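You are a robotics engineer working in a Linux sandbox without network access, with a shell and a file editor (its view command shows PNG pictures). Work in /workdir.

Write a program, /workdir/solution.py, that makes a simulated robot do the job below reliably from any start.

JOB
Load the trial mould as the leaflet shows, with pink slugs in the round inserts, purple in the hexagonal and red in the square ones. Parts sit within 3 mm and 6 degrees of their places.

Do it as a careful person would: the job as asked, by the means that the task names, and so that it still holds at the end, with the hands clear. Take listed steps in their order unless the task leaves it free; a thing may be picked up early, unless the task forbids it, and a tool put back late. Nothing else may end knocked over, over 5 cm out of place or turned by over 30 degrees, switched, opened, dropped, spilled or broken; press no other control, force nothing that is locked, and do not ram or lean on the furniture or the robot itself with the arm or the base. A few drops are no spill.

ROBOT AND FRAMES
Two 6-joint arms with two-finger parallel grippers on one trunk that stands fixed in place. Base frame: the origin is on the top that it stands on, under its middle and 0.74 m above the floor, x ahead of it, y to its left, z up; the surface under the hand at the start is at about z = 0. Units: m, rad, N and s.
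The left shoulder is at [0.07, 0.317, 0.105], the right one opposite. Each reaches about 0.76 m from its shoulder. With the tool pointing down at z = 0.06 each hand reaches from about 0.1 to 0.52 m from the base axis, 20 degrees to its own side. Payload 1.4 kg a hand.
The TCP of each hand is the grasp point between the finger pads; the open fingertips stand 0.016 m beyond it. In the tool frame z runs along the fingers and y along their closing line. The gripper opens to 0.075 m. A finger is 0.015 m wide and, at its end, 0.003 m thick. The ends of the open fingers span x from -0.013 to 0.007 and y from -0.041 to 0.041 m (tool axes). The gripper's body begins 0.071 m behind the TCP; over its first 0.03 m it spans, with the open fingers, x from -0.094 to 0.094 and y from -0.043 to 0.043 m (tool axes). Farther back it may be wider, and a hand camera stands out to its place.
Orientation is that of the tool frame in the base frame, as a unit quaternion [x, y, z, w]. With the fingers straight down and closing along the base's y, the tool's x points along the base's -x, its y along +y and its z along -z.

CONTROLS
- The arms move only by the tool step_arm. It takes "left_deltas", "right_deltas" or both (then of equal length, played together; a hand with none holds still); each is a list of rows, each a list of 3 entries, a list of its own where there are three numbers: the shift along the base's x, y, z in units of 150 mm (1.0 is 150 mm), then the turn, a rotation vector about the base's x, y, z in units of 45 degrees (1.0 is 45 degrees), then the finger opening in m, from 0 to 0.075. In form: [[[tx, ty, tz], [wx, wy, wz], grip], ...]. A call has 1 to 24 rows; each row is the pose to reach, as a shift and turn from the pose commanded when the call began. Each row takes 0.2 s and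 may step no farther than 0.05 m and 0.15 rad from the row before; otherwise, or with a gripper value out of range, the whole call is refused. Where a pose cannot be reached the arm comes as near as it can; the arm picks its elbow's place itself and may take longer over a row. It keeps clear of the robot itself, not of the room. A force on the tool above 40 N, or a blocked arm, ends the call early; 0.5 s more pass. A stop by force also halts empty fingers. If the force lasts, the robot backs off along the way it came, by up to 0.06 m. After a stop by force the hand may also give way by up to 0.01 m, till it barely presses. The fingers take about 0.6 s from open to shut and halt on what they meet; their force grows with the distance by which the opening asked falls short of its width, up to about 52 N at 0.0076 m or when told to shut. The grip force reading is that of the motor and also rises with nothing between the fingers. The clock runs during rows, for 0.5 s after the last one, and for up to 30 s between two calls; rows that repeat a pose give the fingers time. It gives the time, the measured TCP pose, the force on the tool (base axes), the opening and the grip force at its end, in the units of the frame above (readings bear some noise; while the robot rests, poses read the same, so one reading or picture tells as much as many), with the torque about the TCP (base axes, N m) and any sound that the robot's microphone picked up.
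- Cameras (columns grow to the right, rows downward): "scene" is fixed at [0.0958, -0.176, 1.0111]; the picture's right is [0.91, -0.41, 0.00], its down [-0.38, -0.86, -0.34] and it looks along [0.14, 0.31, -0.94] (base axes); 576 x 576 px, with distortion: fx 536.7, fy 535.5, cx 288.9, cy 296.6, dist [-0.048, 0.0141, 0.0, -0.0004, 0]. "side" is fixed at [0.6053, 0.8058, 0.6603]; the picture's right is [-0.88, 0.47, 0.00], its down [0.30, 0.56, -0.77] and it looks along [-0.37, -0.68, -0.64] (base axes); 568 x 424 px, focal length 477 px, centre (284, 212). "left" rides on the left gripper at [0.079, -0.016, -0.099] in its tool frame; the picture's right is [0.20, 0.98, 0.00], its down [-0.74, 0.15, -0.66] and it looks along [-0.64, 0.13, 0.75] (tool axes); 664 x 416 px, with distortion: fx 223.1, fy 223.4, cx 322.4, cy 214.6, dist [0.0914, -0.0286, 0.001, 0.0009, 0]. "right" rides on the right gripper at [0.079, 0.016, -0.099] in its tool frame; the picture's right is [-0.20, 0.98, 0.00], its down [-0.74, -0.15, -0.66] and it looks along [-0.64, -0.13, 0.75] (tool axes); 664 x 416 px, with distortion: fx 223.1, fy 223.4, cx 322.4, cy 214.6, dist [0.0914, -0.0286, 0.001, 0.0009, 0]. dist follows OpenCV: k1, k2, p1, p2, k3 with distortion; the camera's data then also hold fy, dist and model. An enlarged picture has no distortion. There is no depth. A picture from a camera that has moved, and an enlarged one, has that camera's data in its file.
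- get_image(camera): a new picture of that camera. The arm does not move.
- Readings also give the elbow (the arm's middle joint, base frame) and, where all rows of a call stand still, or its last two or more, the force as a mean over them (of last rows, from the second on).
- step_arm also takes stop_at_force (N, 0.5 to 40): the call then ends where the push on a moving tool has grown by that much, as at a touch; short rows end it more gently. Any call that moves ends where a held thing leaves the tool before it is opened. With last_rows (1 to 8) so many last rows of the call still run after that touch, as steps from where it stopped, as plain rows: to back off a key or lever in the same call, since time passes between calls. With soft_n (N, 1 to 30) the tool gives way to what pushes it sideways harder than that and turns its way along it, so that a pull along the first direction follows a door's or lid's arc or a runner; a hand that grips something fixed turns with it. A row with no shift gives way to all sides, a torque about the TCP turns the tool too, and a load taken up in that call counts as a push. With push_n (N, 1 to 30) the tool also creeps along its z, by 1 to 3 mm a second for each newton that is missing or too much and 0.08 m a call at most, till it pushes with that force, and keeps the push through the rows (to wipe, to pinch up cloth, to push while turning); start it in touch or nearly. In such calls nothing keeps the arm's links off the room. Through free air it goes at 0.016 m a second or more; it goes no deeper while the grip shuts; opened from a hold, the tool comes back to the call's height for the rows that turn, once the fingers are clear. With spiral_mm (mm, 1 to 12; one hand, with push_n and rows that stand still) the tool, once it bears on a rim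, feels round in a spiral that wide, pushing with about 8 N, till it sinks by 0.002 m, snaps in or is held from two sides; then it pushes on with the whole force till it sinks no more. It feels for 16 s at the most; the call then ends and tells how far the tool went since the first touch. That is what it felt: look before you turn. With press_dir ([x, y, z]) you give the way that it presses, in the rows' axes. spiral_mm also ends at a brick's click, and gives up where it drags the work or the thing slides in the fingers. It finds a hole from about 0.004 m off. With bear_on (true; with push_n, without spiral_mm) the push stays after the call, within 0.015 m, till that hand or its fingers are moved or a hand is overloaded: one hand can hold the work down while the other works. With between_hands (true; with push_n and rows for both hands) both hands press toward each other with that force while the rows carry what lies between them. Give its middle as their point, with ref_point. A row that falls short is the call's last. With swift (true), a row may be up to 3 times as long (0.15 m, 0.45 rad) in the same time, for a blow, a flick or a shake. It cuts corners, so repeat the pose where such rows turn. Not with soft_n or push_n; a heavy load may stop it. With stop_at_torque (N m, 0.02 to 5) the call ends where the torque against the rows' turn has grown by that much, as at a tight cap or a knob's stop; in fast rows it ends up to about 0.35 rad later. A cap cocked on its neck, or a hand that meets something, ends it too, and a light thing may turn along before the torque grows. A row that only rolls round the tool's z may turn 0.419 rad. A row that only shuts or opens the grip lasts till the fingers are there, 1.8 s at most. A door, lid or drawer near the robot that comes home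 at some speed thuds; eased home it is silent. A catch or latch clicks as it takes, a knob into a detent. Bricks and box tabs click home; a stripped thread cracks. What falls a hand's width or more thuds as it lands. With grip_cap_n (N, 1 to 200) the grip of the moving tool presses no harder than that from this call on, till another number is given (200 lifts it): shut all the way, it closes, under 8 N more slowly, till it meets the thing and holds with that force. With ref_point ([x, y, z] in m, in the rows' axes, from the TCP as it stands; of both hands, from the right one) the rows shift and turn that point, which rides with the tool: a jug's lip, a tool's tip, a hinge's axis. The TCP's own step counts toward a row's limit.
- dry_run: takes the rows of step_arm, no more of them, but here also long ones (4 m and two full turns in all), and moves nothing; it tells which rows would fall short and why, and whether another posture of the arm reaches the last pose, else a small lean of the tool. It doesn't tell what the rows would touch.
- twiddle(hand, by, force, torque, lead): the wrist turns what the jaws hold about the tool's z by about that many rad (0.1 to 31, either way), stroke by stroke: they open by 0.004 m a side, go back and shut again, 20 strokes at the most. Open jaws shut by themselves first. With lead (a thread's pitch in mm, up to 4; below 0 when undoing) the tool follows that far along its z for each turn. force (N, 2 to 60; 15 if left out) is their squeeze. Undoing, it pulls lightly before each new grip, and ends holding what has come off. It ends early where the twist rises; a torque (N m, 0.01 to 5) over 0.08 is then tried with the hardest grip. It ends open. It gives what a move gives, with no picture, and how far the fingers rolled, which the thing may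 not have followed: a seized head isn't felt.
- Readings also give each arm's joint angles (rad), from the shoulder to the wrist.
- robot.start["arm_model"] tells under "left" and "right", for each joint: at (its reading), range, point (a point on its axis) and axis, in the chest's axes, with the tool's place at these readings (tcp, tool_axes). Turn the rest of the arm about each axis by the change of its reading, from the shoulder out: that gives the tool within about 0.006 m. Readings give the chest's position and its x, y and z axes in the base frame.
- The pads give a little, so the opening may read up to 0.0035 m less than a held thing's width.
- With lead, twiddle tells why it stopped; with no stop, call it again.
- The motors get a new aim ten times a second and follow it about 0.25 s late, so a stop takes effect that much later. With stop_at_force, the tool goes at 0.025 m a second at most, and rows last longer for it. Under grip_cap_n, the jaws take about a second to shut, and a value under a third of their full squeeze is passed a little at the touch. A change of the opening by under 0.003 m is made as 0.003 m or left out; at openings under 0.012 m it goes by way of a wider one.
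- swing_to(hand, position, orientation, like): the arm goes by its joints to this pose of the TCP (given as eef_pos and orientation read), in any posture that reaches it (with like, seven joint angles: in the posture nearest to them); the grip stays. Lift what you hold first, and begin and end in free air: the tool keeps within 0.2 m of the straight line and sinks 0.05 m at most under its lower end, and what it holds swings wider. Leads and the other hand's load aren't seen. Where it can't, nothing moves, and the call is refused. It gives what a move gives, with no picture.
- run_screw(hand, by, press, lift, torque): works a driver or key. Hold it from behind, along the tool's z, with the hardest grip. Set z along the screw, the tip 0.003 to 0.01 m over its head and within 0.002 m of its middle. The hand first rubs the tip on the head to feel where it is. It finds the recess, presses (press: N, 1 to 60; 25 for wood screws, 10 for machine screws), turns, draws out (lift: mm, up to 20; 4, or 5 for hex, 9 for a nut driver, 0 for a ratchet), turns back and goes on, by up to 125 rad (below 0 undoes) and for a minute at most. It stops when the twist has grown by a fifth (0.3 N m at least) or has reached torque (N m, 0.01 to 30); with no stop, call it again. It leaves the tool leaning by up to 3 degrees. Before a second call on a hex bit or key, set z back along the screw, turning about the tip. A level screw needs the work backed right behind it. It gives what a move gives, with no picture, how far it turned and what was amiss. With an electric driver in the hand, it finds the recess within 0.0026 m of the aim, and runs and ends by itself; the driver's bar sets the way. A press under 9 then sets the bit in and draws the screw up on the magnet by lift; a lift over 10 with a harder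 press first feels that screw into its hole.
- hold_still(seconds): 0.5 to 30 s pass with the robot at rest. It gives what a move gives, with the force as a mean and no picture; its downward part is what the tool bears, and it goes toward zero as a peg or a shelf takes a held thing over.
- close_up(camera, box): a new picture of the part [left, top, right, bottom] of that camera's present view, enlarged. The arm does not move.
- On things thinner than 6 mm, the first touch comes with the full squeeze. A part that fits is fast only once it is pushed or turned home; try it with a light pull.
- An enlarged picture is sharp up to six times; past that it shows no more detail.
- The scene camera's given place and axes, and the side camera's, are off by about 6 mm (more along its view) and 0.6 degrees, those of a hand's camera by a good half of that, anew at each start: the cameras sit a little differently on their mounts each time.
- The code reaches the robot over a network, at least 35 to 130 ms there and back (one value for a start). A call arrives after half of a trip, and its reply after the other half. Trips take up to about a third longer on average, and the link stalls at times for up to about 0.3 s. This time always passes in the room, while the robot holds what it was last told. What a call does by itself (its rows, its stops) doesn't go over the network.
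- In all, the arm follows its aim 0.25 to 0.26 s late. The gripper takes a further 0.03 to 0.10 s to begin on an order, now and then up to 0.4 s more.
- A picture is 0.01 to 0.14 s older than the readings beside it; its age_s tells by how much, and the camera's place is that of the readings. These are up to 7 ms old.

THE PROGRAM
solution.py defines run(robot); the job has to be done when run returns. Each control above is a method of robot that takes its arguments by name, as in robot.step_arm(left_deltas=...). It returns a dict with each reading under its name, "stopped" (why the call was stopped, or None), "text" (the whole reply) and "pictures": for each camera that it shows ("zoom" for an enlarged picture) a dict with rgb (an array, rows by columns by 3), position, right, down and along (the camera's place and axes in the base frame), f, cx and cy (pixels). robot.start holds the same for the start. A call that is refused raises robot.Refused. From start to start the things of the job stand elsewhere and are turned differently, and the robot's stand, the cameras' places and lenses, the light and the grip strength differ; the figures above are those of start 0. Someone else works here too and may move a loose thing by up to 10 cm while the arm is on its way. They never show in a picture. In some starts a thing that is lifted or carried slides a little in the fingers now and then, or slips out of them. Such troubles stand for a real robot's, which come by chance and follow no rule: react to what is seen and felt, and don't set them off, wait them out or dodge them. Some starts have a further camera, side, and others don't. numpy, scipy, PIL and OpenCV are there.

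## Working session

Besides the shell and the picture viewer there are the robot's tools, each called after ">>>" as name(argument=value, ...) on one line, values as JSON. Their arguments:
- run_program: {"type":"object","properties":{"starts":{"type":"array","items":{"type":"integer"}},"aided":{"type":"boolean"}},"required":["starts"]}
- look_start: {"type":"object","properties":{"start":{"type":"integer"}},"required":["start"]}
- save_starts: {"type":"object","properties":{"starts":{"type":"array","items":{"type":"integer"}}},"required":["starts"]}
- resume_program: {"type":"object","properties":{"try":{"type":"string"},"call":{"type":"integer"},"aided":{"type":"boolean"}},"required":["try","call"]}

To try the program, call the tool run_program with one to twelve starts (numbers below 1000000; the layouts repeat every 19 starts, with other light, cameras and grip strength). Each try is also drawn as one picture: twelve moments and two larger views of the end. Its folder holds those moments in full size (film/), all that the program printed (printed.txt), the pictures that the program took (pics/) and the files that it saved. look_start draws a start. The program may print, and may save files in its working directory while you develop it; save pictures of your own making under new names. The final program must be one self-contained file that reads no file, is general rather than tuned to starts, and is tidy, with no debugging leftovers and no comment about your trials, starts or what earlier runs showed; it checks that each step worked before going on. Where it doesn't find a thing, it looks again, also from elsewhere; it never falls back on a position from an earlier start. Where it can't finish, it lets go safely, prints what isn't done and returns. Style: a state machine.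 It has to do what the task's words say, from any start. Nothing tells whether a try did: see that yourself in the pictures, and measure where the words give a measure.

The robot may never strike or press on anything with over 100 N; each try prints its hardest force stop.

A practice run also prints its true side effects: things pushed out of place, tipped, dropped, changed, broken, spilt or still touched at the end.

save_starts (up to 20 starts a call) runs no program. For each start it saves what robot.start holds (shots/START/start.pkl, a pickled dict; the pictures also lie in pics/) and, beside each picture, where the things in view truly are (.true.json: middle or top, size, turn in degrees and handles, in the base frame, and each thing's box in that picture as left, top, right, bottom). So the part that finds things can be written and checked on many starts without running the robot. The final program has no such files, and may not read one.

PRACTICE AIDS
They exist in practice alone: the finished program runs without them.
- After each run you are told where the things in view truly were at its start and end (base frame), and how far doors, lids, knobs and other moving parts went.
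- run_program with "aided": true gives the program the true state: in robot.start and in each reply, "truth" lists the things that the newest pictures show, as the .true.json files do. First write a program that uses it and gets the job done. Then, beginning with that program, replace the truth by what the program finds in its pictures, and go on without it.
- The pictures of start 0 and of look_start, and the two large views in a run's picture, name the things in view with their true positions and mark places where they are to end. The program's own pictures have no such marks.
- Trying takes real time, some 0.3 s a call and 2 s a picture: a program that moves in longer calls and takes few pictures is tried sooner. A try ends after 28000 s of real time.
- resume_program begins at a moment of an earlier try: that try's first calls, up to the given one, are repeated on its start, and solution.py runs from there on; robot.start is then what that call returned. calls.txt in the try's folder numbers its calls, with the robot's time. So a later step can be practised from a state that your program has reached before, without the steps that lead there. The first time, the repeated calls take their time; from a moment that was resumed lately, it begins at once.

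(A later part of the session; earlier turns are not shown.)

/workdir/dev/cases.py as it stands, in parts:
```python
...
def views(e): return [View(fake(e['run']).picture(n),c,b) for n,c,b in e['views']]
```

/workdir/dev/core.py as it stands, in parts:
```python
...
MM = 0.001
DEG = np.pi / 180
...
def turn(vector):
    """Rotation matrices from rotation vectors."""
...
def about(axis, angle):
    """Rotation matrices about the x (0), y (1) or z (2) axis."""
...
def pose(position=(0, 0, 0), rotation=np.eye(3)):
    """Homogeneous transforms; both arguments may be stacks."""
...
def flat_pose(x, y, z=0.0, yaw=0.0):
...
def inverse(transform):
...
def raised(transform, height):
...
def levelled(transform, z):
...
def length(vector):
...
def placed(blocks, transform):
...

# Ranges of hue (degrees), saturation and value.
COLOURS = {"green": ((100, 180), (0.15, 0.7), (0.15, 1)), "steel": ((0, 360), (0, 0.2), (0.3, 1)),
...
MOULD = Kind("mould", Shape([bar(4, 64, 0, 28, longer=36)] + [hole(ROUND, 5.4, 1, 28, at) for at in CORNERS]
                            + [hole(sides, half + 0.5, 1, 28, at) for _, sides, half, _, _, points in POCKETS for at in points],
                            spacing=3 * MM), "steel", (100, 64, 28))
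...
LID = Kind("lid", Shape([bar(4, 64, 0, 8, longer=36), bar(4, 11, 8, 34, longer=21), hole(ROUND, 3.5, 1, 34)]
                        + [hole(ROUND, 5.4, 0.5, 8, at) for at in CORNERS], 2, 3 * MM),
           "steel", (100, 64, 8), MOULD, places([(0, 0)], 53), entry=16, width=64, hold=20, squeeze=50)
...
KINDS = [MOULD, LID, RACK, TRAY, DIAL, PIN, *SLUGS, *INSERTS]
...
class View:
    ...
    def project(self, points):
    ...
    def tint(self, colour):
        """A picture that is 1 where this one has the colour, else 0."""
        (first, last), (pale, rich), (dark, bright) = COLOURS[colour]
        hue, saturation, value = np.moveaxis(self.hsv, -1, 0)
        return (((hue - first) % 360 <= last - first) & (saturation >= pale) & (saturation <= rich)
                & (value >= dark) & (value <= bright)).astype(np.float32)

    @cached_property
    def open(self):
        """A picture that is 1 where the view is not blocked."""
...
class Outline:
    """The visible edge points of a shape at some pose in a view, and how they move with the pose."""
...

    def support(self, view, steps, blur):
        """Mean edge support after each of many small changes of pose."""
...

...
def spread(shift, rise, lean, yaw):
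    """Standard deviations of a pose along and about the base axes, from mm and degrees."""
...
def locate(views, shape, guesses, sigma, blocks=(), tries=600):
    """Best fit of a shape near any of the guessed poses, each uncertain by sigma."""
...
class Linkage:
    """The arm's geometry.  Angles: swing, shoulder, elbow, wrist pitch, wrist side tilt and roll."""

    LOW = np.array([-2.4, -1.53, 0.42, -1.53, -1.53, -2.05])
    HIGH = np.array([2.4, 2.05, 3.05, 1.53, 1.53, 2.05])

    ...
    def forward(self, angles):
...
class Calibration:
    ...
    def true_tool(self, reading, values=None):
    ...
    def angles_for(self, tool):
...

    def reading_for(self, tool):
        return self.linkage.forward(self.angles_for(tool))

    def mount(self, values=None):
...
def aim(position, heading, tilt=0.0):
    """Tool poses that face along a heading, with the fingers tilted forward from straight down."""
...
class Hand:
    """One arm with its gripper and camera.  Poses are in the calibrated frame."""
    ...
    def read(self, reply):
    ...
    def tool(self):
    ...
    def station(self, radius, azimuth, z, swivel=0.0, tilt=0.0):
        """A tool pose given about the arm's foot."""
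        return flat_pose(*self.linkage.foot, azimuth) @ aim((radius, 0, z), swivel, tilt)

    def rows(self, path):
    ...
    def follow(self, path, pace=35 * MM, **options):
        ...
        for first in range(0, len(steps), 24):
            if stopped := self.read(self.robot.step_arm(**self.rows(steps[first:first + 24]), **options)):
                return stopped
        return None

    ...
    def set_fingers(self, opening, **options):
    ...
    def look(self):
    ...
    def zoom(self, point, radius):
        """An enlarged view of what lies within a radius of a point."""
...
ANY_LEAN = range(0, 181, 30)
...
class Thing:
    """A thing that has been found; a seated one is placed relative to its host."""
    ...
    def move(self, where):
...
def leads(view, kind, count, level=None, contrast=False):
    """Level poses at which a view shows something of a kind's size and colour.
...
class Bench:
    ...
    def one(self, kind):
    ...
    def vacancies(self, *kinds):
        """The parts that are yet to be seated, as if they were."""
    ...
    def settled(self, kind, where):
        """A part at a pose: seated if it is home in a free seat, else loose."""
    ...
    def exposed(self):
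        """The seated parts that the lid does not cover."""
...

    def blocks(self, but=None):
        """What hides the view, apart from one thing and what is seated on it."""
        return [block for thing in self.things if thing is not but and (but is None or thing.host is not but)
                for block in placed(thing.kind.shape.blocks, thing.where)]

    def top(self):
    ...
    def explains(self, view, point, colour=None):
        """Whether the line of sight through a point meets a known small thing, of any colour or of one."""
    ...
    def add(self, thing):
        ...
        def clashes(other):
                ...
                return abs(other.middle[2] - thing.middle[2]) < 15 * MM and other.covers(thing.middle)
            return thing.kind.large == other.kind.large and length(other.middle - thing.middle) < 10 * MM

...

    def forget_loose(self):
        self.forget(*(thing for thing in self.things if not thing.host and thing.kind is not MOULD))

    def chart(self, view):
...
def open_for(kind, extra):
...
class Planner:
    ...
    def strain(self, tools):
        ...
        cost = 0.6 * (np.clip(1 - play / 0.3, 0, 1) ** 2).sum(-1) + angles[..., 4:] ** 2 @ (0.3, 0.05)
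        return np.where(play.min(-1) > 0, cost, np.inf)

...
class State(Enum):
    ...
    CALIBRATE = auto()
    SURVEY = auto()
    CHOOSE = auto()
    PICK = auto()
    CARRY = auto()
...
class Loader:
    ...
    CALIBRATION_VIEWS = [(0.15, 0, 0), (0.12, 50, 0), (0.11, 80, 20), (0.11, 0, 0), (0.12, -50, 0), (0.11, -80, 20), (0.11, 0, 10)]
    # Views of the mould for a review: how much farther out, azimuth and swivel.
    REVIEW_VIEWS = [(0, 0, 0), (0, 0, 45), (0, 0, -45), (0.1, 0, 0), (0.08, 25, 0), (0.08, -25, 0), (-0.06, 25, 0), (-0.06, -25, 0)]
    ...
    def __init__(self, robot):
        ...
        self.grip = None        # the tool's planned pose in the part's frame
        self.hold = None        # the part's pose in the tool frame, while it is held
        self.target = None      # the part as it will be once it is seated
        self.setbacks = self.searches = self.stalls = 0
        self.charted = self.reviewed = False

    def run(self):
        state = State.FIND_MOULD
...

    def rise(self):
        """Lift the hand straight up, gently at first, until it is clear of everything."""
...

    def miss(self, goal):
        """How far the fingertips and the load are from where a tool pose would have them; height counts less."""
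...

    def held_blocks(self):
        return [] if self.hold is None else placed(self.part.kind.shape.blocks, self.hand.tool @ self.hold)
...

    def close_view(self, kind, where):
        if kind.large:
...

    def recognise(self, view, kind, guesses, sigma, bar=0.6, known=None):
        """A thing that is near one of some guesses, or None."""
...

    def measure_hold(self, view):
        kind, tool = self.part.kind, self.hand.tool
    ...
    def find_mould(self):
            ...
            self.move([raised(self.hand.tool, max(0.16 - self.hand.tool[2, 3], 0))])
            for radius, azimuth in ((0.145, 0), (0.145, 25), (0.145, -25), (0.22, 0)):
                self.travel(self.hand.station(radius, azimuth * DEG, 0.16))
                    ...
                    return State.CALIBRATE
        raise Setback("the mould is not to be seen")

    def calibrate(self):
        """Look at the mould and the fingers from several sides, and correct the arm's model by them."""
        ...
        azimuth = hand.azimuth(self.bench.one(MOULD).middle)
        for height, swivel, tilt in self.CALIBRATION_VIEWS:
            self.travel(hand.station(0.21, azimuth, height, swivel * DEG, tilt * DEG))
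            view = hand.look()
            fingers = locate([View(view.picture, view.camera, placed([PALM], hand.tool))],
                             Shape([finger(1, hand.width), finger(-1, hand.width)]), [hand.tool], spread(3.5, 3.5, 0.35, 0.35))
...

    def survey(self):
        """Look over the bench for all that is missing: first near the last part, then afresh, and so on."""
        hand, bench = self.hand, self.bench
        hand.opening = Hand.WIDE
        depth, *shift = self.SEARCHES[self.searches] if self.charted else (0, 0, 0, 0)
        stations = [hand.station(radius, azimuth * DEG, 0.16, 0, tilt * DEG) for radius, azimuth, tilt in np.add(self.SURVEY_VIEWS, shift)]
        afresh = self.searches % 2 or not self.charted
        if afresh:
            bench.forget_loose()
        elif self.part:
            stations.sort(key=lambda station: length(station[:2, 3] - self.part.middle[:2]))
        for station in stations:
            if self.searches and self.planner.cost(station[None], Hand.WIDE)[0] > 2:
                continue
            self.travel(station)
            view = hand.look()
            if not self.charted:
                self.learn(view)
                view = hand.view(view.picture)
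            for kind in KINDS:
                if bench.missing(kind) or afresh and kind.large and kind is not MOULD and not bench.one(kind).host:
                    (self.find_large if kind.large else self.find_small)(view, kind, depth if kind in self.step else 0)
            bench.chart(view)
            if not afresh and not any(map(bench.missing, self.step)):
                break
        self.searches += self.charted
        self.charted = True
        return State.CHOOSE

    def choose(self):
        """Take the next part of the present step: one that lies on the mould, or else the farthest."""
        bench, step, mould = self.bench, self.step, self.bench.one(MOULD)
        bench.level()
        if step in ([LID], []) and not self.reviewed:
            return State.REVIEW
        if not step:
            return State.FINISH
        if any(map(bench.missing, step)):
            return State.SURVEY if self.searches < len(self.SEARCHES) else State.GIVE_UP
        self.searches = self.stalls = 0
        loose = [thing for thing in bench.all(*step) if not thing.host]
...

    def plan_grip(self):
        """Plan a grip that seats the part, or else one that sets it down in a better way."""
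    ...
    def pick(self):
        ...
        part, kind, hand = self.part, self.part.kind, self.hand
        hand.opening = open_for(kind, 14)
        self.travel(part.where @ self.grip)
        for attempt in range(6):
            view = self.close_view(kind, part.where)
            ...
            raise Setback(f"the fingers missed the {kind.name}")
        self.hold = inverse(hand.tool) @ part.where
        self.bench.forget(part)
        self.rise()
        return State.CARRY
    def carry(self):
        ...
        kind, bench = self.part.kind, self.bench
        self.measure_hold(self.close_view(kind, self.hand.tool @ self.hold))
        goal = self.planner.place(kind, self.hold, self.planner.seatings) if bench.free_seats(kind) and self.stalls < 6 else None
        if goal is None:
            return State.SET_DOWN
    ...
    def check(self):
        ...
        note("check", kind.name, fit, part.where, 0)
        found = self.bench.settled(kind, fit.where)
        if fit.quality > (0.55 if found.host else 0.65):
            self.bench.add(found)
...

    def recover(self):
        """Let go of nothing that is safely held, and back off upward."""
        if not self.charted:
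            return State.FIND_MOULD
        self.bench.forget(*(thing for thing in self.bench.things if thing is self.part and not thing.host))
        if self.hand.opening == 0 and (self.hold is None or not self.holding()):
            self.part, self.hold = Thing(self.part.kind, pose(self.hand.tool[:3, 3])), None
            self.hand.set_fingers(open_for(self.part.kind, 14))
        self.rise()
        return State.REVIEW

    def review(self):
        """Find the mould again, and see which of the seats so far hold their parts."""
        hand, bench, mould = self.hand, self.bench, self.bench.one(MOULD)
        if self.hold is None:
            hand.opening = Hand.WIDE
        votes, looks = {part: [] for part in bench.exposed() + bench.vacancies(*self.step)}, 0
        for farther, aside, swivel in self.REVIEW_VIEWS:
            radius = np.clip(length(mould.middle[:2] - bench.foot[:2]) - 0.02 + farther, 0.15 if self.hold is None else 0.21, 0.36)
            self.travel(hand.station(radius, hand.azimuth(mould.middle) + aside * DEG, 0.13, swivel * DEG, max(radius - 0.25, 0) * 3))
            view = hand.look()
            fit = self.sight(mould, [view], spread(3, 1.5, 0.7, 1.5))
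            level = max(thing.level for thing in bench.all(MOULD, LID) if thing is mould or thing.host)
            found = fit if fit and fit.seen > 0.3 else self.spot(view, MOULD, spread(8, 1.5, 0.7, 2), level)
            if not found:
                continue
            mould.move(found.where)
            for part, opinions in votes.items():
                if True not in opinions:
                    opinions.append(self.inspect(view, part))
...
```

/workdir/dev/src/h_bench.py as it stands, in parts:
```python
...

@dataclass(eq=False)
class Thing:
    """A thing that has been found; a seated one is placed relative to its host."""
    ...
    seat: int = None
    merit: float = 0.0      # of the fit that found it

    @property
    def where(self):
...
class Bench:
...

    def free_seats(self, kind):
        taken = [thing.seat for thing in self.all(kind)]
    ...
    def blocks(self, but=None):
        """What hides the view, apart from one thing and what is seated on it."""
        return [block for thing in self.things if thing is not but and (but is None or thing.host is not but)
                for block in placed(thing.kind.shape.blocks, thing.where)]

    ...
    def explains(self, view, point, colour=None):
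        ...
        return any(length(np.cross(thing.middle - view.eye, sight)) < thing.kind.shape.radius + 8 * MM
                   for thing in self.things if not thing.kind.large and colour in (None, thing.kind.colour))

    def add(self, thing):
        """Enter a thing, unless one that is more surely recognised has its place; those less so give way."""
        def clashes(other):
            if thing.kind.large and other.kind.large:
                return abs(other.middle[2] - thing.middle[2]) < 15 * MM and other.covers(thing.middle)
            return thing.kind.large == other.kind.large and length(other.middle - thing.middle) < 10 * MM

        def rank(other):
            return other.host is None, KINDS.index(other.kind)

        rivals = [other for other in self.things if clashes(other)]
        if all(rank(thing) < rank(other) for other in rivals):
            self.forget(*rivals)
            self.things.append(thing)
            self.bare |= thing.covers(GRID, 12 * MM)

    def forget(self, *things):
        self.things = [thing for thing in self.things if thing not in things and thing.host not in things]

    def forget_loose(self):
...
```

View /workdir/pics/tmp.png

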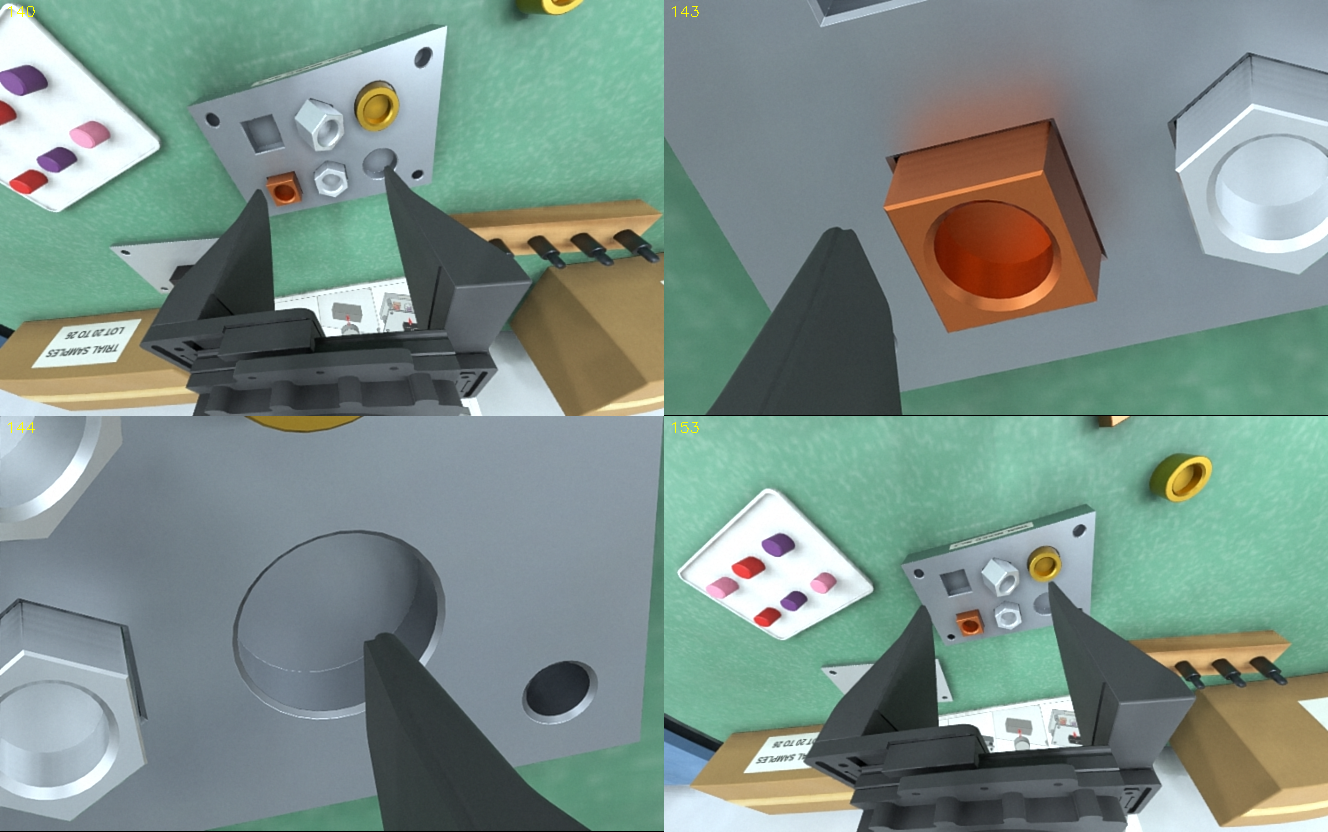

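```bash
cd /workdir; cat > /tmp/t.py <<'E'
import sys,cv2; sys.path.insert(0,'/workdir/dev')
from lg import *
d,S,log=load('015_start126'); F=files(d,log)
im=cv2.imread(F[68])[...,::-1].astype(np.float32)/255; h=cv2.cvtColor(cv2.GaussianBlur(im,(0,0),1),cv2.COLOR_RGB2HSV)
for p in [(290,135),(420,130),(410,260),(340,190),(310,200),(370,190),(330,100),(260,200),(350,255)]: print(p,np.round(h[p[1],p[0]],2))
print(log[65][2].keys()); print(log[67][2].keys()); print(log[65][2]['text'][:300])
print(S['arm_model']['right']['range'])
d,S,log=load('015_start117'); F=files(d,log)
im=cv2.imread(F[901] if 901 in F else F[max(F)])
E
python /tmp/t.py; cat dev/src/c_shapes.py dev/src/a_geom.py; cat dev/ed.py dev/build.py; cat dev/cases.py
```

```text
(290, 135) [50.5   0.18  0.99]
(420, 130) [53.3   0.11  0.99]
(410, 260) [51.97  0.15  0.99]
(340, 190) [49.02  0.18  1.  ]
(310, 200) [49.49  0.19  0.99]
(370, 190) [33.59  0.35  0.99]
(330, 100) [45.09  0.45  0.42]
(260, 200) [49.4   0.39  0.31]
(350, 255) [15.1   0.91  0.86]
dict_keys(['stopped', 'text', 'taken', 'truth', 'pictures'])
dict_keys(['stopped', 'text', '5.58 times; it has an f, cx and cy of its own', 'truth', 'pictures'])
taken
[[-2.58309, 3.01942], [-1.53589, 2.05949], [0.0, 0.0], [0.03491, 3.05433], [-1.53589, 1.53589], [0.03491, 3.10669], [-2.05949, 2.05949]]
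# ---------------------------------------------------------------------------- edge models

ROUND = 48
CONVEX, CONCAVE, SMOOTH = range(3)


def hull(points):
    """Face planes of the convex hull of some points."""
    return np.unique(ConvexHull(points).equations.round(7), axis=0)


class Loft:
    """A surface through a series of anticlockwise rings of points; a solid one runs from bottom to top."""

    def __init__(self, rings, solid=True, creased=True):
        self.rings, self.solid, self.creased = np.array(rings, float), solid, creased
        self.round = self.rings.shape[1] == ROUND
        following = np.roll(self.rings, -1, 1)
        self.normals = unit(np.cross(following[1:] - self.rings[:-1], self.rings[1:] - following[:-1]))
        self.walls = [k for k in range(len(self.rings) - 1)
                      if solid and self.rings[k + 1, 0, 2] - self.rings[k, 0, 2] > 2 * MM]

    def edges(self, spacing):
        """Rows of point, tangent, the two faces' normals, kind of edge and the length it stands for."""
        rings, normals, rows = self.rings, self.normals, []

        def add(start, end, first, second, kind):
            count = max(1, round(length(end - start) / spacing))
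            for share in (np.arange(count) + 0.5) / count:
                rows.append([*(start + share * (end - start)), *unit(end - start), *first, *second,
                             kind, length(end - start) / count])

        for j in range(rings.shape[1]):
            for k in range(1, len(rings) - 1):
                start, end, below, above = rings[k, j - 1], rings[k, j], normals[k - 1, j - 1], normals[k, j - 1]
                bend = np.cross(below, above) @ unit(end - start)
                add(start, end, below, above, CONCAVE if bend > 0 else CONVEX if self.creased and bend < -0.45 else SMOOTH)
            for k in self.walls:
                add(rings[k, j], rings[k + 1, j], normals[k, j - 1], normals[k, j],
                    CONVEX if self.creased and not self.round else SMOOTH)
        return np.array(rows)

    def blocks(self):
        """The convex pieces that hide what lies behind them."""
        return [hull(self.rings[k:k + 2, ::3 if self.round else 1].reshape(-1, 3)) for k in self.walls]


def lathe(sides, profile, at=(0, 0), longer=0.0, solid=True):
    """A round or polygonal loft; the profile lists (half width, z) in mm."""
    angles = (np.arange(sides) + 0.5) * 2 * np.pi / sides
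    x, y = np.array([np.cos(angles), np.sin(angles)]) / (1 if sides == ROUND else np.cos(np.pi / sides))
    return Loft([np.column_stack([half * x + longer * np.sign(x) + at[0], half * y + at[1], np.full(sides, z)]) * MM
                 for half, z in profile], solid)


def bar(sides, half, low, high, chamfers=(0, 0), longer=0.0):
    """A prism or cylinder, with chamfers at its lower and upper rim."""
    lower, upper = chamfers
    profile = [(0, low), (half - lower, low), (half, low + lower), (half, high - upper), (half - upper, high), (0, high)]
    return lathe(sides, list(dict.fromkeys(profile)), longer=longer)


def hole(sides, half, chamfer, z, at=(0, 0)):
    """The chamfered mouth of a hole in a face at height z."""
    profile = [(half + chamfer + 1, z), (half + chamfer, z), (half, z - chamfer), (half, z - chamfer - 1)]
    return lathe(sides, profile, at, solid=False)


class Shape:
    """A rigid thing made of lofts.  It looks the same after a turn of 1 / symmetry about its z axis."""

    def __init__(self, lofts, symmetry=1, spacing=2 * MM):
        self.lofts, self.symmetry = lofts, symmetry
        self.edges = np.vstack([loft.edges(spacing) for loft in lofts])
        self.blocks = [block for loft in lofts for block in loft.blocks()]
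        self.points = np.vstack([loft.rings.reshape(-1, 3) for loft in lofts if loft.solid])
        self.height, self.radius = self.points[:, 2].max(), length(self.points[:, :2]).max()
        self.middle = np.array([0, 0, self.height / 2])

    @cached_property
    def probes(self):
        """A few points that are spread over the whole shape."""
        points, chosen = np.vstack([self.points, self.edges[:, :3]]), [0]
        for _ in range(40):
            chosen.append(length(points[:, None] - points[chosen]).min(1).argmax())
        return points[chosen]

    def joined(self, parts):
        """This shape together with others, given as pairs of shape and pose."""
        whole = copy(self)
        for shape, where in parts:
            edges = shape.edges.copy()
            edges[:, :12] = (edges[:, :12].reshape(-1, 3) @ where[:3, :3].T).reshape(-1, 12)
            edges[:, :3] += where[:3, 3]
            whole.edges, whole.blocks = np.vstack([whole.edges, edges]), whole.blocks + placed(shape.blocks, where)
        return whole

    def edges_facing(self, eye):
        """Points, tangents and weights of the edges that are turned towards an eye."""
        edges = self.edges
        sight = unit(eye - edges[:, :3])
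        first, second = (sight * edges[:, 6:9]).sum(1) > 0, (sight * edges[:, 9:12]).sum(1) > 0
        outline = (first != second) & (edges[:, 12] != CONCAVE)
        crease = first & second & (edges[:, 12] != SMOOTH)
        sharp = (edges[:, 6:9] * edges[:, 9:12]).sum(1) < 0.3
        weight = np.where(outline, 1.0, np.where(sharp, 0.7, 0.3)) * edges[:, 13]
        keep = outline | crease
        return edges[keep, :3], edges[keep, 3:6], weight[keep]


def first_hit(eye, sights, blocks, margin=0.0):
    """At what multiple of each line of sight it first meets one of some convex blocks, grown by a margin."""
    nearest = np.full(len(sights), np.inf)
    for planes in blocks:
        slope = planes[:, :3] @ sights.T + 1e-12
        crossing = (margin - planes[:, :3] @ eye - planes[:, 3])[:, None] / slope
        enter, leave = np.where(slope < 0, crossing, 0).max(0), np.where(slope > 0, crossing, np.inf).min(0)
        nearest = np.where(enter < leave, np.minimum(nearest, enter), nearest)
    return nearest


def hidden(points, eye, blocks, margin):
    return first_hit(eye, points - eye, blocks, margin) < 1


def placed(blocks, transform):
    return [planes @ inverse(transform) for planes in blocks]


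"""Load the trial mould: inserts, slugs, guide pins, lid and thermometer, in the leaflet's order.

One arm does the job, guided by its hand camera.  Every part is a small edge model that is fitted
to the pictures.  Views of the mould calibrate the arm; each held part is then measured in the
fingers, steered over its hole, lowered by touch, let go and checked by sight.
"""
from copy import copy
from dataclasses import dataclass, field, replace
from enum import Enum, auto
from functools import cached_property

import cv2
import numpy as np
from scipy.optimize import least_squares
from scipy.spatial import ConvexHull
from scipy.spatial.transform import Rotation

MM = 0.001
DEG = np.pi / 180
UP = np.array([0.0, 0.0, 1.0])
DOWN = np.diag([-1.0, 1.0, -1.0])


# ---------------------------------------------------------------------------- poses

def turn(vector):
    """Rotation matrices from rotation vectors."""
    vector = np.asarray(vector, float)
    return Rotation.from_rotvec(vector.reshape(-1, 3)).as_matrix().reshape(vector.shape[:-1] + (3, 3))


def about(axis, angle):
    """Rotation matrices about the x (0), y (1) or z (2) axis."""
    return turn(np.multiply.outer(angle, np.eye(3)[axis]))


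def rotvec(matrix):
    return Rotation.from_matrix(matrix[..., :3, :3]).as_rotvec()


def pose(position=(0, 0, 0), rotation=np.eye(3)):
    """Homogeneous transforms; both arguments may be stacks."""
    position = np.asarray(position, float)
    result = np.zeros(np.broadcast_shapes(position.shape[:-1], rotation.shape[:-2]) + (4, 4))
    result[..., :3, :3], result[..., :3, 3], result[..., 3, 3] = rotation, position, 1
    return result


def flat_pose(x, y, z=0.0, yaw=0.0):
    return pose((x, y, z), about(2, yaw))


def inverse(transform):
    return np.linalg.inv(transform)


def apply(transform, points):
    points = np.asarray(points, float)
    if transform.ndim == 2:
        return points @ transform[:3, :3].T + transform[:3, 3]
    return points @ np.swapaxes(transform[..., :3, :3], -1, -2) + transform[..., None, :3, 3]


def shifted(transform, shift):
    return pose(shift) @ transform


def raised(transform, height):
    return shifted(transform, np.multiply.outer(height, UP))


def nudged(transform, step, pivot):
    """The transform after a small shift and turn about a pivot, all in its own axes."""
    rotation = turn(step[..., 3:])
    return transform @ pose(step[..., :3] + pivot - rotation @ pivot, rotation)


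def step_between(start, end, pivot):
    """The step with which nudged() leads from one transform to the other."""
    change = inverse(start) @ end
    return np.concatenate([change[..., :3, :3] @ pivot + change[..., :3, 3] - pivot, rotvec(change)], -1)


def yaw_of(transform):
    return np.arctan2(transform[..., 1, 0], transform[..., 0, 0])


def lean_of(transform):
    return np.arccos(np.clip(transform[2, 2], -1, 1))


def levelled(transform, z):
    return flat_pose(transform[0, 3], transform[1, 3], z, yaw_of(transform))


def wrap(angle, period=2 * np.pi):
    return (angle + period / 2) % period - period / 2


def unit(vector):
    return vector / np.maximum(np.linalg.norm(vector, axis=-1, keepdims=True), 1e-12)


def length(vector):
    return np.linalg.norm(vector, axis=-1)


import glob
def sub(old,new,count=1):
    hits=[f for f in sorted(glob.glob('/workdir/dev/src/*.py')) if old in open(f).read()]
    assert len(hits)==1,(len(hits),old[:70])
    s=open(hits[0]).read(); assert count==0 or s.count(old)==count,(s.count(old),old[:70])
    open(hits[0],'w').write(s.replace(old,new))
def between(a,b,new):
    hits=[f for f in sorted(glob.glob('/workdir/dev/src/*.py')) if a in open(f).read()]
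    assert len(hits)==1,(len(hits),a)
    s=open(hits[0]).read(); i=s.index(a); j=s.index(b,i+len(a))
    open(hits[0],'w').write(s[:i]+new+s[j:])
"""build.py [shim...] -> solution.py ; build.py core -> dev/core.py only"""
import sys,glob,re
src=''.join(open(f).read() for f in sorted(glob.glob('/workdir/dev/src/*.py'))).rstrip()+'\n'
open('/workdir/dev/core.py','w').write(src+'\n\ndef note(*a):\n    pass\n')
if sys.argv[1:]!=['core']:
    if not sys.argv[1:]: src=re.sub(r'(?m)^ *note\(.*\n','',src)
    for f in sys.argv[1:]: src+='\n\n'+open(f).read()
    open('/workdir/solution.py','w').write(src)
from viz import *
from replay import Fake
import glob,os
K={k.name:k for k in KINDS}; _F={}
def fake(run):
    if run not in _F: _F[run]=Fake(run)
    return _F[run]
def allcases(pat='*'):
    for f in sorted(glob.glob(f'/workdir/cases/{pat}.pkl')):
        E=pickle.load(open(f,'rb')); run=os.path.basename(f)[:-4]
        for i,e in enumerate(E): e['run']=run; e['next']=E[i+1] if i+1<len(E) else None; yield e
def views(e): return [View(fake(e['run']).picture(n),c,b) for n,c,b in e['views']]
```

```bash
cd /workdir; cp -r dev/src dev/src_015; cat > /tmp/e1.py <<'E'
import sys; sys.path.insert(0,'/workdir/dev')
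from ed import *
# joint limits
sub('''    LOW = np.array([-2.4, -1.53, 0.42, -1.53, -1.53, -2.05])
    HIGH = np.array([2.4, 2.05, 3.05, 1.53, 1.53, 2.05])''','''    LOW = np.array([-2.4, -1.52, 0.42, -1.52, -1.52, -2.04])
    HIGH = np.array([2.4, 2.04, 3.04, 1.52, 1.52, 2.04])''')
sub('''    def reading_for(self, tool):
        return self.linkage.forward(self.angles_for(tool))''','''    def reading_for(self, tool):
        """The readings at tool poses, or as near to them as the joints allow."""
        return self.linkage.forward(np.clip(self.angles_for(tool), Linkage.LOW, Linkage.HIGH))''')
sub('''        return np.where(play.min(-1) > 0, cost, np.inf)''','''        return np.where(play.min(-1) > -1e-4, cost, np.inf)''')
sub('''        """A tool pose given about the arm's foot."""
        return flat_pose(*self.linkage.foot, azimuth) @ aim((radius, 0, z), swivel, tilt)''','''        """The tool pose in reach that comes nearest to one given about the arm's foot."""
        wish = flat_pose(*self.linkage.foot, azimuth) @ aim((radius, 0, z), swivel, tilt)
        return self.calibration.true_tool(self.calibration.reading_for(wish))''')
sub('''            if stopped := self.read(self.robot.step_arm(**self.rows(steps[first:first + 24]), **options)):
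                return stopped
        return None''','''            batch = steps[first:first + 24]
            if stopped := self.read(self.robot.step_arm(**self.rows(batch), **options)):
                return stopped
            if length(self.calibration.reading_for(batch[-1])[:3, 3] - self.reading[:3, 3]) > 30 * MM:
                return "the pose is out of reach"
        return None''')
# glare
between('# Ranges of hue','@dataclass(eq=False)\nclass Kind','''# Ranges of hue (degrees), saturation and value.  Glare bleaches brass and copper.
GLARE = (20, 70), (0.09, 0.6), (0.93, 1)
COLOURS = {"green": [((100, 180), (0.15, 0.7), (0.15, 1))],
           "steel": [((0, 360), (0, 0.2), (0.3, 1))],
           "white": [((0, 360), (0, 0.18), (0.6, 1))],
           "black": [((0, 360), (0, 1), (0, 0.27))],
           "wood": [((22, 42), (0.3, 0.68), (0.3, 1))],
           "brass": [((37, 95), (0.55, 1), (0.15, 1)), GLARE],
           "copper": [((9, 44), (0.53, 1), (0.15, 1)), GLARE],
           "pink": [((-38, 8), (0.18, 0.55), (0.35, 1))],
           "purple": [((255, 315), (0.25, 1), (0.12, 1))],
           "red": [((-14, 9), (0.56, 1), (0.2, 1))]}


''')
between('''        (first, last), (pale, rich), (dark, bright) = COLOURS[colour]''','''    @cached_property
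    def open(self)''','''        hue, saturation, value = np.moveaxis(self.hsv, -1, 0)
        return np.any([((hue - first) % 360 <= last - first) & (saturation >= pale) & (saturation <= rich)
                       & (value >= dark) & (value <= bright)
                       for (first, last), (pale, rich), (dark, bright) in COLOURS[colour]], 0).astype(np.float32)

''')
# overlap
sub('''    def support(self, view, steps, blur):''','''    def overlap(self, other):
        """The share of this outline that runs along another."""
        offsets = (other.pixels - self.pixels[:, None]) / self.scale
        shared = ((np.abs(self.along @ other.along.T) > 0.95) & (length(offsets) < 3 * MM)
                  & (np.abs((offsets * other.across).sum(-1)) < 1.2 * MM))
        return self.weights[shared.any(1)].sum() / self.weights.sum()

    def support(self, view, steps, blur):''')
# things
sub('''    merit: float = 0.0      # of the fit that found it
''','''    merit: float = 0.0      # of the fit that found it
    sure: bool = True       # whether that fit leaves no doubt
''')
sub('''    def free_seats(self, kind):''','''    def wanted(self, kind):
        """Whether any of a kind is missing or in doubt."""
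        return self.missing(kind) or not all(thing.sure for thing in self.all(kind))

    def free_seats(self, kind):''')
sub('''        return [block for thing in self.things if thing is not but and (but is None or thing.host is not but)
                for block in placed(thing.kind.shape.blocks, thing.where)]''','''        return [block for thing in self.things if but is None or but not in (thing, thing.host)
                if thing.sure or thing.kind.large for block in placed(thing.kind.shape.blocks, thing.where)]''')
sub('''for thing in self.things if not thing.kind.large and colour in (None, thing.kind.colour))''',
    '''for thing in self.things if thing.sure and not thing.kind.large and colour in (None, thing.kind.colour))

    def echoes(self, view, shape, where):
        """The share of a shape's outline in a view that is already accounted for by the large things."""
        outline, share = Outline(view, shape, where, self.blocks()), 0.0
        for thing in self.things:
            if thing.kind.large and thing.covers(where[:3, 3], 50 * MM):
                fit = locate([view], self.shape_of(thing), [thing.where], spread(3, 1.5, 0.5, 1), self.blocks(thing))
                share += outline.overlap(Outline(view, self.shape_of(thing), fit.where, self.blocks(thing)))
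        return share

    def may_lie_at(self, point):
        """Whether a point is within the arm's range and over the bench top or a known thing."""
        return 0.07 < length(point - self.foot) < 0.68 and self.room_from_others(point * (1, 1, 0)) > -20 * MM''')
between('''    def add(self, thing):''','''    def forget(self, *things):''','''    def add(self, thing):
        """Enter a thing in place of those that have its room or its role, unless they are more surely recognised."""
        def clashes(other):
            if thing.kind.large and other.kind.large:
                return abs(other.middle[2] - thing.middle[2]) < 15 * MM and other.covers(thing.middle)
            return thing.kind.large == other.kind.large and length(other.middle - thing.middle) < 14 * MM

        def rank(other):
            return other.host is not None, -KINDS.index(other.kind) if other.kind.large else other.sure, other.merit

        rivals = [other for other in self.things if clashes(other)]
        if not self.missing(thing.kind) and thing.kind not in (other.kind for other in rivals):
            rivals.append(min(self.all(thing.kind), key=rank))
        if all(rank(thing) > rank(other) for other in rivals):
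            self.forget(*rivals)
            self.things.append(thing)
            self.bare |= thing.covers(GRID, 12 * MM)

''')
E
python /tmp/e1.py; grep -n "14 \* MM" dev/src/h_bench.py; sed -n '/def guesses/,$p' dev/src/h_bench.py | head -20
```

```text
201:            return thing.kind.large == other.kind.large and length(other.middle - thing.middle) < 14 * MM
    def guesses(self, view, kind, lead, leans):
        """Poses in which a small part may rest, at one of some leans, on the line of sight through a lead."""
        pixel, shape, result = view.project(lead[:3, 3]), kind.shape, []
        for level in sorted({0.0, *(thing.level for thing in self.things if thing.kind.large)}):
            for rotation in attitudes(kind, leans):
                sunk = kind.sunk * MM * (rotation[2, 2] > 0.99)
                height = level - sunk - ((shape.points - shape.middle) @ rotation[2]).min()
                point = view.on_plane(pixel, kind.patch[2] * MM if len(leans) == 1 else height + sunk / 2)[0]
                face, under = self.support(point)
                if abs(face - level) < MM and (under is RACK or not sunk):
                    result.append(pose((*point[:2], height), rotation) @ pose(-shape.middle))
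        return result
```

```bash
cd /workdir; cat > /tmp/e2.py <<'E'
import sys; sys.path.insert(0,'/workdir/dev')
from ed import *
sub("length(other.middle - thing.middle) < 14 * MM","length(other.middle - thing.middle) < 10 * MM")
between('''    def echoes(self, view, shape, where):''','''    def add(self, thing):''','''    def echoes(self, view, kind, where):
        """The share of a thing's outline in a view that the known large things already account for."""
        outline, share = Outline(view, kind.shape, where, self.blocks(self.one(kind) if kind.large else None)), 0.0
        for thing in self.all(*KINDS[:KINDS.index(kind)]):
            if thing.kind.large and thing.covers(where[:3, 3], 50 * MM):
                fit = locate([view], self.shape_of(thing), [thing.where], spread(3, 1.5, 0.5, 1), self.blocks(thing))
                share += outline.overlap(Outline(view, self.shape_of(thing), fit.where, self.blocks(thing)))
        return share

    def carries(self, point):
        """Whether the bench top or a known thing lies under a point, as far as the map tells."""
        return self.room_from_others(point * (1, 1, 0)) > -25 * MM

''')
sub('''    def forget_loose(self):
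        self.forget(*(thing for thing in self.things if not thing.host and thing.kind is not MOULD))
''','''    def doubt(self):
        """Let any new sighting count for more than what is known of the loose things."""
        for thing in self.things:
            if not thing.host and thing.kind is not MOULD:
                thing.merit, thing.sure = 0.0, False
''')
sub("return self.weights[shared.any(1)].sum() / self.weights.sum()","return self.weights[shared.any(1)].sum() / max(self.weights.sum(), MM)")
sub('''    SURVEY = auto()
''','''    SURVEY = auto()
    SEARCH = auto()
''')
between('''    # Views of the mould for a review''','''    def run(self):''','''    # Views of one place: how much farther out, azimuth and swivel.
    CLOSE_VIEWS = [(0, 0, 0), (0, 0, 45), (0, 0, -45), (0.1, 0, 0), (0.08, 25, 0), (0.08, -25, 0), (-0.06, 25, 0), (-0.06, -25, 0)]
    # Views of the bench: radius, azimuth and tilt.
    SURVEY_VIEWS = [(0.145, 0, 0), (0.145, -30, 0), (0.145, -60, 0), (0.3, -50, 18), (0.3, -17, 18), (0.3, 17, 18),
                    (0.3, 50, 18), (0.145, 60, 0), (0.145, 30, 0)]
    # The surveys in turn: how deep they go, and how they shift those views.
    SURVEYS = [(0, 0, 0, 0), (1, 0.03, 14, 0), (2, 0, -14, 0), (1, 0.08, -7, 5), (2, 0.04, 22, 0)]

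    def __init__(self, robot):
        self.robot = robot
        self.hand = self.bench = self.planner = None
        self.part = None        # the thing being handled
        self.grip = None        # the tool's planned pose in the part's frame
        self.hold = None        # the part's pose in the tool frame, while it is held
        self.target = None      # the part as it will be once it is seated
        self.setbacks = 0       # since a part was last seated
        self.searches = self.mishaps = self.stalls = 0      # since a part was last taken
        self.charted = self.reviewed = False

''')
between('''    def rise(self):''','''    def miss(self, goal):''','''    def rise(self, least=0.0):
        """Lift the hand straight up, gently at first, until it is clear of everything."""
        height = max(self.planner.lifted(self.hand.tool, self.load)[2, 3] - self.hand.tool[2, 3], least)
        if height > 5 * MM:
            self.move(raised(self.hand.tool, np.array([*(step for step in np.array([5, 12, 22]) * MM if step < height), height])), 22 * MM)

    def travel(self, goal, opening=Hand.WIDE):
        """Go to a pose, or to above it where it is low; empty fingers take an opening on the way."""
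        self.rise()
        if self.hold is None:
            self.hand.opening = opening
        self.move(self.planner.route(self.hand.tool, goal, self.load)[1:])

    def tour(self, stations):
        """Yield a view from each of some stations that the hand can safely get to."""
        for station in stations:
            roomy = not self.charted or self.planner.cost(station[None], Hand.WIDE, self.load)[0] < 2.5
            if roomy and self.planner.feasible(station, self.load):
                self.travel(station)
                yield self.hand.look()

    def stations_over(self, point):
        """Yield stations with a good view of a point."""
        for farther, aside, swivel in self.CLOSE_VIEWS:
            radius = np.clip(length(point[:2] - self.bench.foot[:2]) - 0.02 + farther, 0.15 if self.hold is None else 0.21, 0.36)
            yield self.hand.station(radius, self.hand.azimuth(point) + aside * DEG, 0.14, swivel * DEG, max(radius - 0.25, 0) * 3)

''')
sub('''        self.hold = None
        self.rise()

    def put_down''','''        self.hold = None
        self.rise(40 * MM)

    def put_down''')
between('''    def held_blocks(self):''','''    def close_view(self''','''    def blocks(self, but=None):
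        held = [] if self.hold is None else placed(self.part.kind.shape.blocks, self.hand.tool @ self.hold)
        return self.bench.blocks(but) + held

''')
between('''    def recognise(self, view''','''    def measure_hold(self''','''    def recognise(self, view, kind, guesses, sigma, bar=0.6):
        """A thing that is near one of some guesses, or None."""
        known = self.bench.one(kind) if kind.large else None
        fit = locate([view], self.bench.shape_of(known) if known else kind.shape, guesses, sigma, self.blocks(known))
        share = view.share(kind, fit.where, self.blocks(known))
        note("recognise", kind.name, fit, None, share)
        if fit.quality < bar or fit.seen < (0.55 if kind.large else 0.45) or share < 0.3:
            return None
        echoes = self.bench.echoes(view, kind, fit.where)
        note("echoes", echoes)
        if fit.quality - echoes < 0.45:
            return None
        return replace(self.bench.settled(kind, fit.where), merit=fit.merit, sure=fit.quality > 0.74)

    def spot(self, view, kind, sigma, level, height=0.0, tilts=((0, 0),)):
        """The best match anywhere in a view for a large thing with its face at some level, or None."""
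        found = []
        for lead in leads(view, kind, 3, level):
            if length(lead[:3, 3] - view.eye) < 0.5 and (not self.charted or self.bench.carries(lead[:3, 3])):
                guesses = [levelled(lead, height) @ pose(rotation=about(2, (half + yaw) * DEG) @ turn((x * DEG, y * DEG, 0)))
                           for half in range(0, 360 // kind.shape.symmetry, 180) for yaw in (-4, 0, 4) for x, y in tilts]
                found.append(self.recognise(view, kind, guesses, sigma))
        return max(filter(None, found), key=lambda thing: thing.merit, default=None)

    def find_large(self, view, kind, depth):
        """Look for a large thing on the bench top and, at depth 2, flat or askew on top of others."""
        askew = [(x, y) for x in range(-30, 31, 10) for y in range(-16, 17, 8)]
        rests = [(0.0, [(0, 0)]), (0.065, [(0, 0)]), (0.045, askew), (0.02, askew)]
        for height, tilts in rests if depth == 2 else rests[:1]:
            sigma = spread(8, 10, 4, 3) if depth == 2 else spread(6, 1.5, 0.7, 2)
            if thing := self.spot(view, kind, sigma, height + kind.patch[2] * MM, height, tilts):
                self.bench.add(thing)
                if thing.sure:
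                    break

    def find_small(self, view, kind, depth, near=None):
        """Look for parts that stand (depth 0), that may have fallen (1) or that may lean in any way (2)."""
        bench, points = self.bench, leads(view, kind, 8)
        if depth and kind.colour == "steel":
            points += leads(view, kind, 6, contrast=True)
        points = [lead[:3, 3] for lead in points]
        if near is not None:
            points.append(np.r_[near[:2], bench.support(near)[0] + 10 * MM])
            points = sorted((point for point in points if length(point[:2] - near[:2]) < 0.14), key=lambda point: length(point - near))
        for point in points:
            if (not bench.wanted(kind) or length(point - view.eye) > 0.5 or not 0.07 < length(point - bench.foot) < 0.68
                    or bench.explains(view, point, kind.colour if depth else None)):
                continue
            level = depth if bench.carries(point) else 0
            if guesses := bench.guesses(view, kind, point, ((0,), (0, *kind.leans), ANY_LEAN)[level]):
                close = self.hand.zoom(point, kind.shape.height / 2 + 25 * MM)
                thing = self.recognise(close, kind, guesses, spread(7, 7, 9, 9) if level == 2 else spread(6, 2, 0.7, 7), (0.6, 0.64, 0.66)[level])
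                if thing and (not level or bench.carries(thing.middle)):
                    bench.add(thing)

''')
sub('''    def guesses(self, view, kind, lead, leans):
        """Poses in which a small part may rest, at one of some leans, on the line of sight through a lead."""
        pixel, shape, result = view.project(lead[:3, 3]), kind.shape, []''','''    def guesses(self, view, kind, lead, leans):
        """Poses in which a small part may rest, at one of some leans, on the line of sight through a point."""
        pixel, shape, result = view.project(lead), kind.shape, []''')
between('''            for radius, azimuth in ((0.145, 0), (0.145, 25)''','''        raise Setback("the mould is not to be seen")

    def calibrate''','''            for view in self.tour(self.hand.station(radius, azimuth * DEG, 0.16)
                                  for radius, azimuth in ((0.145, 0), (0.145, 25), (0.145, -25), (0.22, 0))):
                if mould := self.spot(view, MOULD, spread(10, 8, 4, 3), MOULD.shape.height):
                    self.bench.add(mould)
                    self.bench.level()
                    return State.CALIBRATE
''')
sub('''        for height, swivel, tilt in self.CALIBRATION_VIEWS:
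            self.travel(hand.station(0.21, azimuth, height, swivel * DEG, tilt * DEG))
            view = hand.look()
''','''        for view in self.tour(hand.station(0.21, azimuth, height, swivel * DEG, tilt * DEG)
                              for height, swivel, tilt in self.CALIBRATION_VIEWS):
''')
between('''    def survey(self):''','''    def plan_grip(self):''','''    def survey(self):
        """Look over the whole bench; each time from other places, and for more ways in which a part may lie."""
        hand, bench = self.hand, self.bench
        depth, *shift = self.SURVEYS[self.searches // 2]
        bench.doubt()
        for view in self.tour(hand.station(radius, azimuth * DEG, 0.16, 0, tilt * DEG)
                              for radius, azimuth, tilt in np.add(self.SURVEY_VIEWS, shift)):
            if not self.charted:
                self.learn(view)
                view = hand.view(view.picture)
            for kind in KINDS[1:]:
                if kind.large and (bench.free_seats(kind) or not kind.seats):
                    self.find_large(view, kind, depth if kind in self.step else 0)
                elif not kind.large and bench.wanted(kind):
                    self.find_small(view, kind, depth if kind in self.step else 0)
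            bench.chart(view)
        self.charted = True
        return State.CHOOSE

    def search(self):
        """Look closely round the place where the last part went missing."""
        kind, point = self.part.kind, self.part.middle
        for view in self.tour(self.stations_over(point)):
            if kind.large:
                self.find_large(view, kind, 2)
            else:
                self.find_small(view, kind, 2, point)
            if not self.bench.wanted(kind):
                break
        return State.CHOOSE

    def choose(self):
        """Take the next part of the present step: one that lies on the mould, or else the farthest."""
        bench, step, mould = self.bench, self.step, self.bench.one(MOULD)
        bench.level()
        if any(map(bench.missing, step)):
            self.searches += 1
            if self.searches % 2 and self.part and self.part.kind in step and bench.missing(self.part.kind):
                return State.SEARCH
            self.searches += self.searches % 2
            return State.SURVEY if self.searches // 2 < len(self.SURVEYS) else State.GIVE_UP
        loose = [thing for thing in bench.all(*step) if not thing.host]
        if step in ([LID], []) and not self.reviewed and not any(mould.covers(lid.middle, 60 * MM) for lid in loose):
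            return State.REVIEW
        if not step:
            return State.FINISH
        for self.part in sorted(loose, key=lambda thing: (not mould.covers(thing.middle), -length(thing.middle - bench.foot))):
            if self.plan_grip():
                return State.PICK
        bench.forget(*loose)
        raise Setback("the fingers cannot get at any of the parts")

''')
sub('''        hand.opening = open_for(kind, 14)
        self.travel(part.where @ self.grip)
''','''        self.travel(part.where @ self.grip, open_for(kind, 14))
''')
sub('''                self.travel(part.where @ self.grip)
                continue''','''                self.travel(part.where @ self.grip, hand.opening)
                continue''')
sub('''        self.hold = inverse(hand.tool) @ part.where
        self.bench.forget(part)''','''        self.hold = inverse(hand.tool) @ part.where
        self.searches = self.mishaps = self.stalls = 0
        self.bench.forget(part)''')
sub('''        self.measure_hold(self.close_view(kind, self.hand.tool @ self.hold))
        goal = self.planner.place(kind, self.hold, self.planner.seatings) if bench.free_seats(kind) and self.stalls < 6 else None
''','''        if self.mishaps > 2 or kind is LID and not self.reviewed:
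            return State.SET_DOWN
        self.measure_hold(self.close_view(kind, self.hand.tool @ self.hold))
        goal = self.planner.place(kind, self.hold, self.planner.seatings) if bench.free_seats(kind) else None
''')
sub('''        found = self.bench.settled(kind, fit.where)
        if fit.quality > (0.55''','''        found = replace(self.bench.settled(kind, fit.where), merit=fit.merit)
        if fit.quality > (0.55''')
between('''    def recover(self):''','''            for part, opinions in votes.items():
                if True not in''','''    def recover(self):
        """Back off upward, with the fingers open unless they hold their part."""
        if not self.charted:
            return State.FIND_MOULD
        self.mishaps, self.reviewed = self.mishaps + 1, False
        self.bench.forget(*(thing for thing in self.bench.things if thing is self.part and not thing.host))
        if self.hand.opening == 0 and (self.hold is None or not self.holding()):
            self.part, self.hold = Thing(self.part.kind, pose(self.hand.tool[:3, 3])), None
            self.hand.set_fingers(open_for(self.part.kind, 14))
        self.rise(0.14 - self.hand.tool[2, 3])
        if self.step == [LID]:      # the lid may hide the mould
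            return State.CHOOSE if self.hold is None else State.CARRY
        return State.REVIEW

    def review(self):
        """Find the mould again, and see which of the seats so far hold their parts."""
        bench, mould = self.bench, self.bench.one(MOULD)
        votes, looks = {part: [] for part in bench.exposed() + bench.vacancies(*self.step)}, 0
        for view in self.tour(self.stations_over(mould.middle)):
            fit = self.sight(mould, [view], spread(3, 1.5, 0.7, 1.5))
            level = max(thing.level for thing in bench.all(MOULD, LID) if thing is mould or thing.host)
            found = fit if fit and fit.seen > 0.3 else self.spot(view, MOULD, spread(8, 1.5, 0.7, 2), level)
            if not found or abs(found.where[2, 3]) > 6 * MM:
                continue
            mould.move(found.where)
''')
E
python /tmp/e2.py && python dev/build.py dev/shim.py && python -c "import solution"; cat /tmp/smoke.py; cat dev/viz.py
```

```text
import sys,os; sys.path.insert(0,'/workdir/dev')
from replay import *
os.chdir('/tmp')
r=Fake('014_start102',200); m=module('/workdir/solution.py')
try: m.run(r)
except End: pass
import sys,pickle; sys.path.insert(0,'/workdir/dev')
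from core import *
from mont import mont
np.set_printoptions(precision=2,suppress=True,linewidth=170)
def draw(view,items,up=1,crop=None):
    im=cv2.resize(view.rgb,None,fx=up,fy=up,interpolation=cv2.INTER_CUBIC)
    for it in items:
        shape,where=it[:2]
        o=Outline(view,shape,where,it[2] if len(it)>2 else ())
        if not len(o.pixels): continue
        d,c=o.match(view,max(1.5,0.4*MM*o.scale))
        for u,dd,cc in zip(o.pixels,d,c):
            cv2.circle(im,tuple(np.round(((u+.5)*up-.5)*16).astype(int)),8,(255,0,0) if abs(dd)<0.8 and cc>.4 else (0,80,255),-1,cv2.LINE_AA,4)
    return im
```

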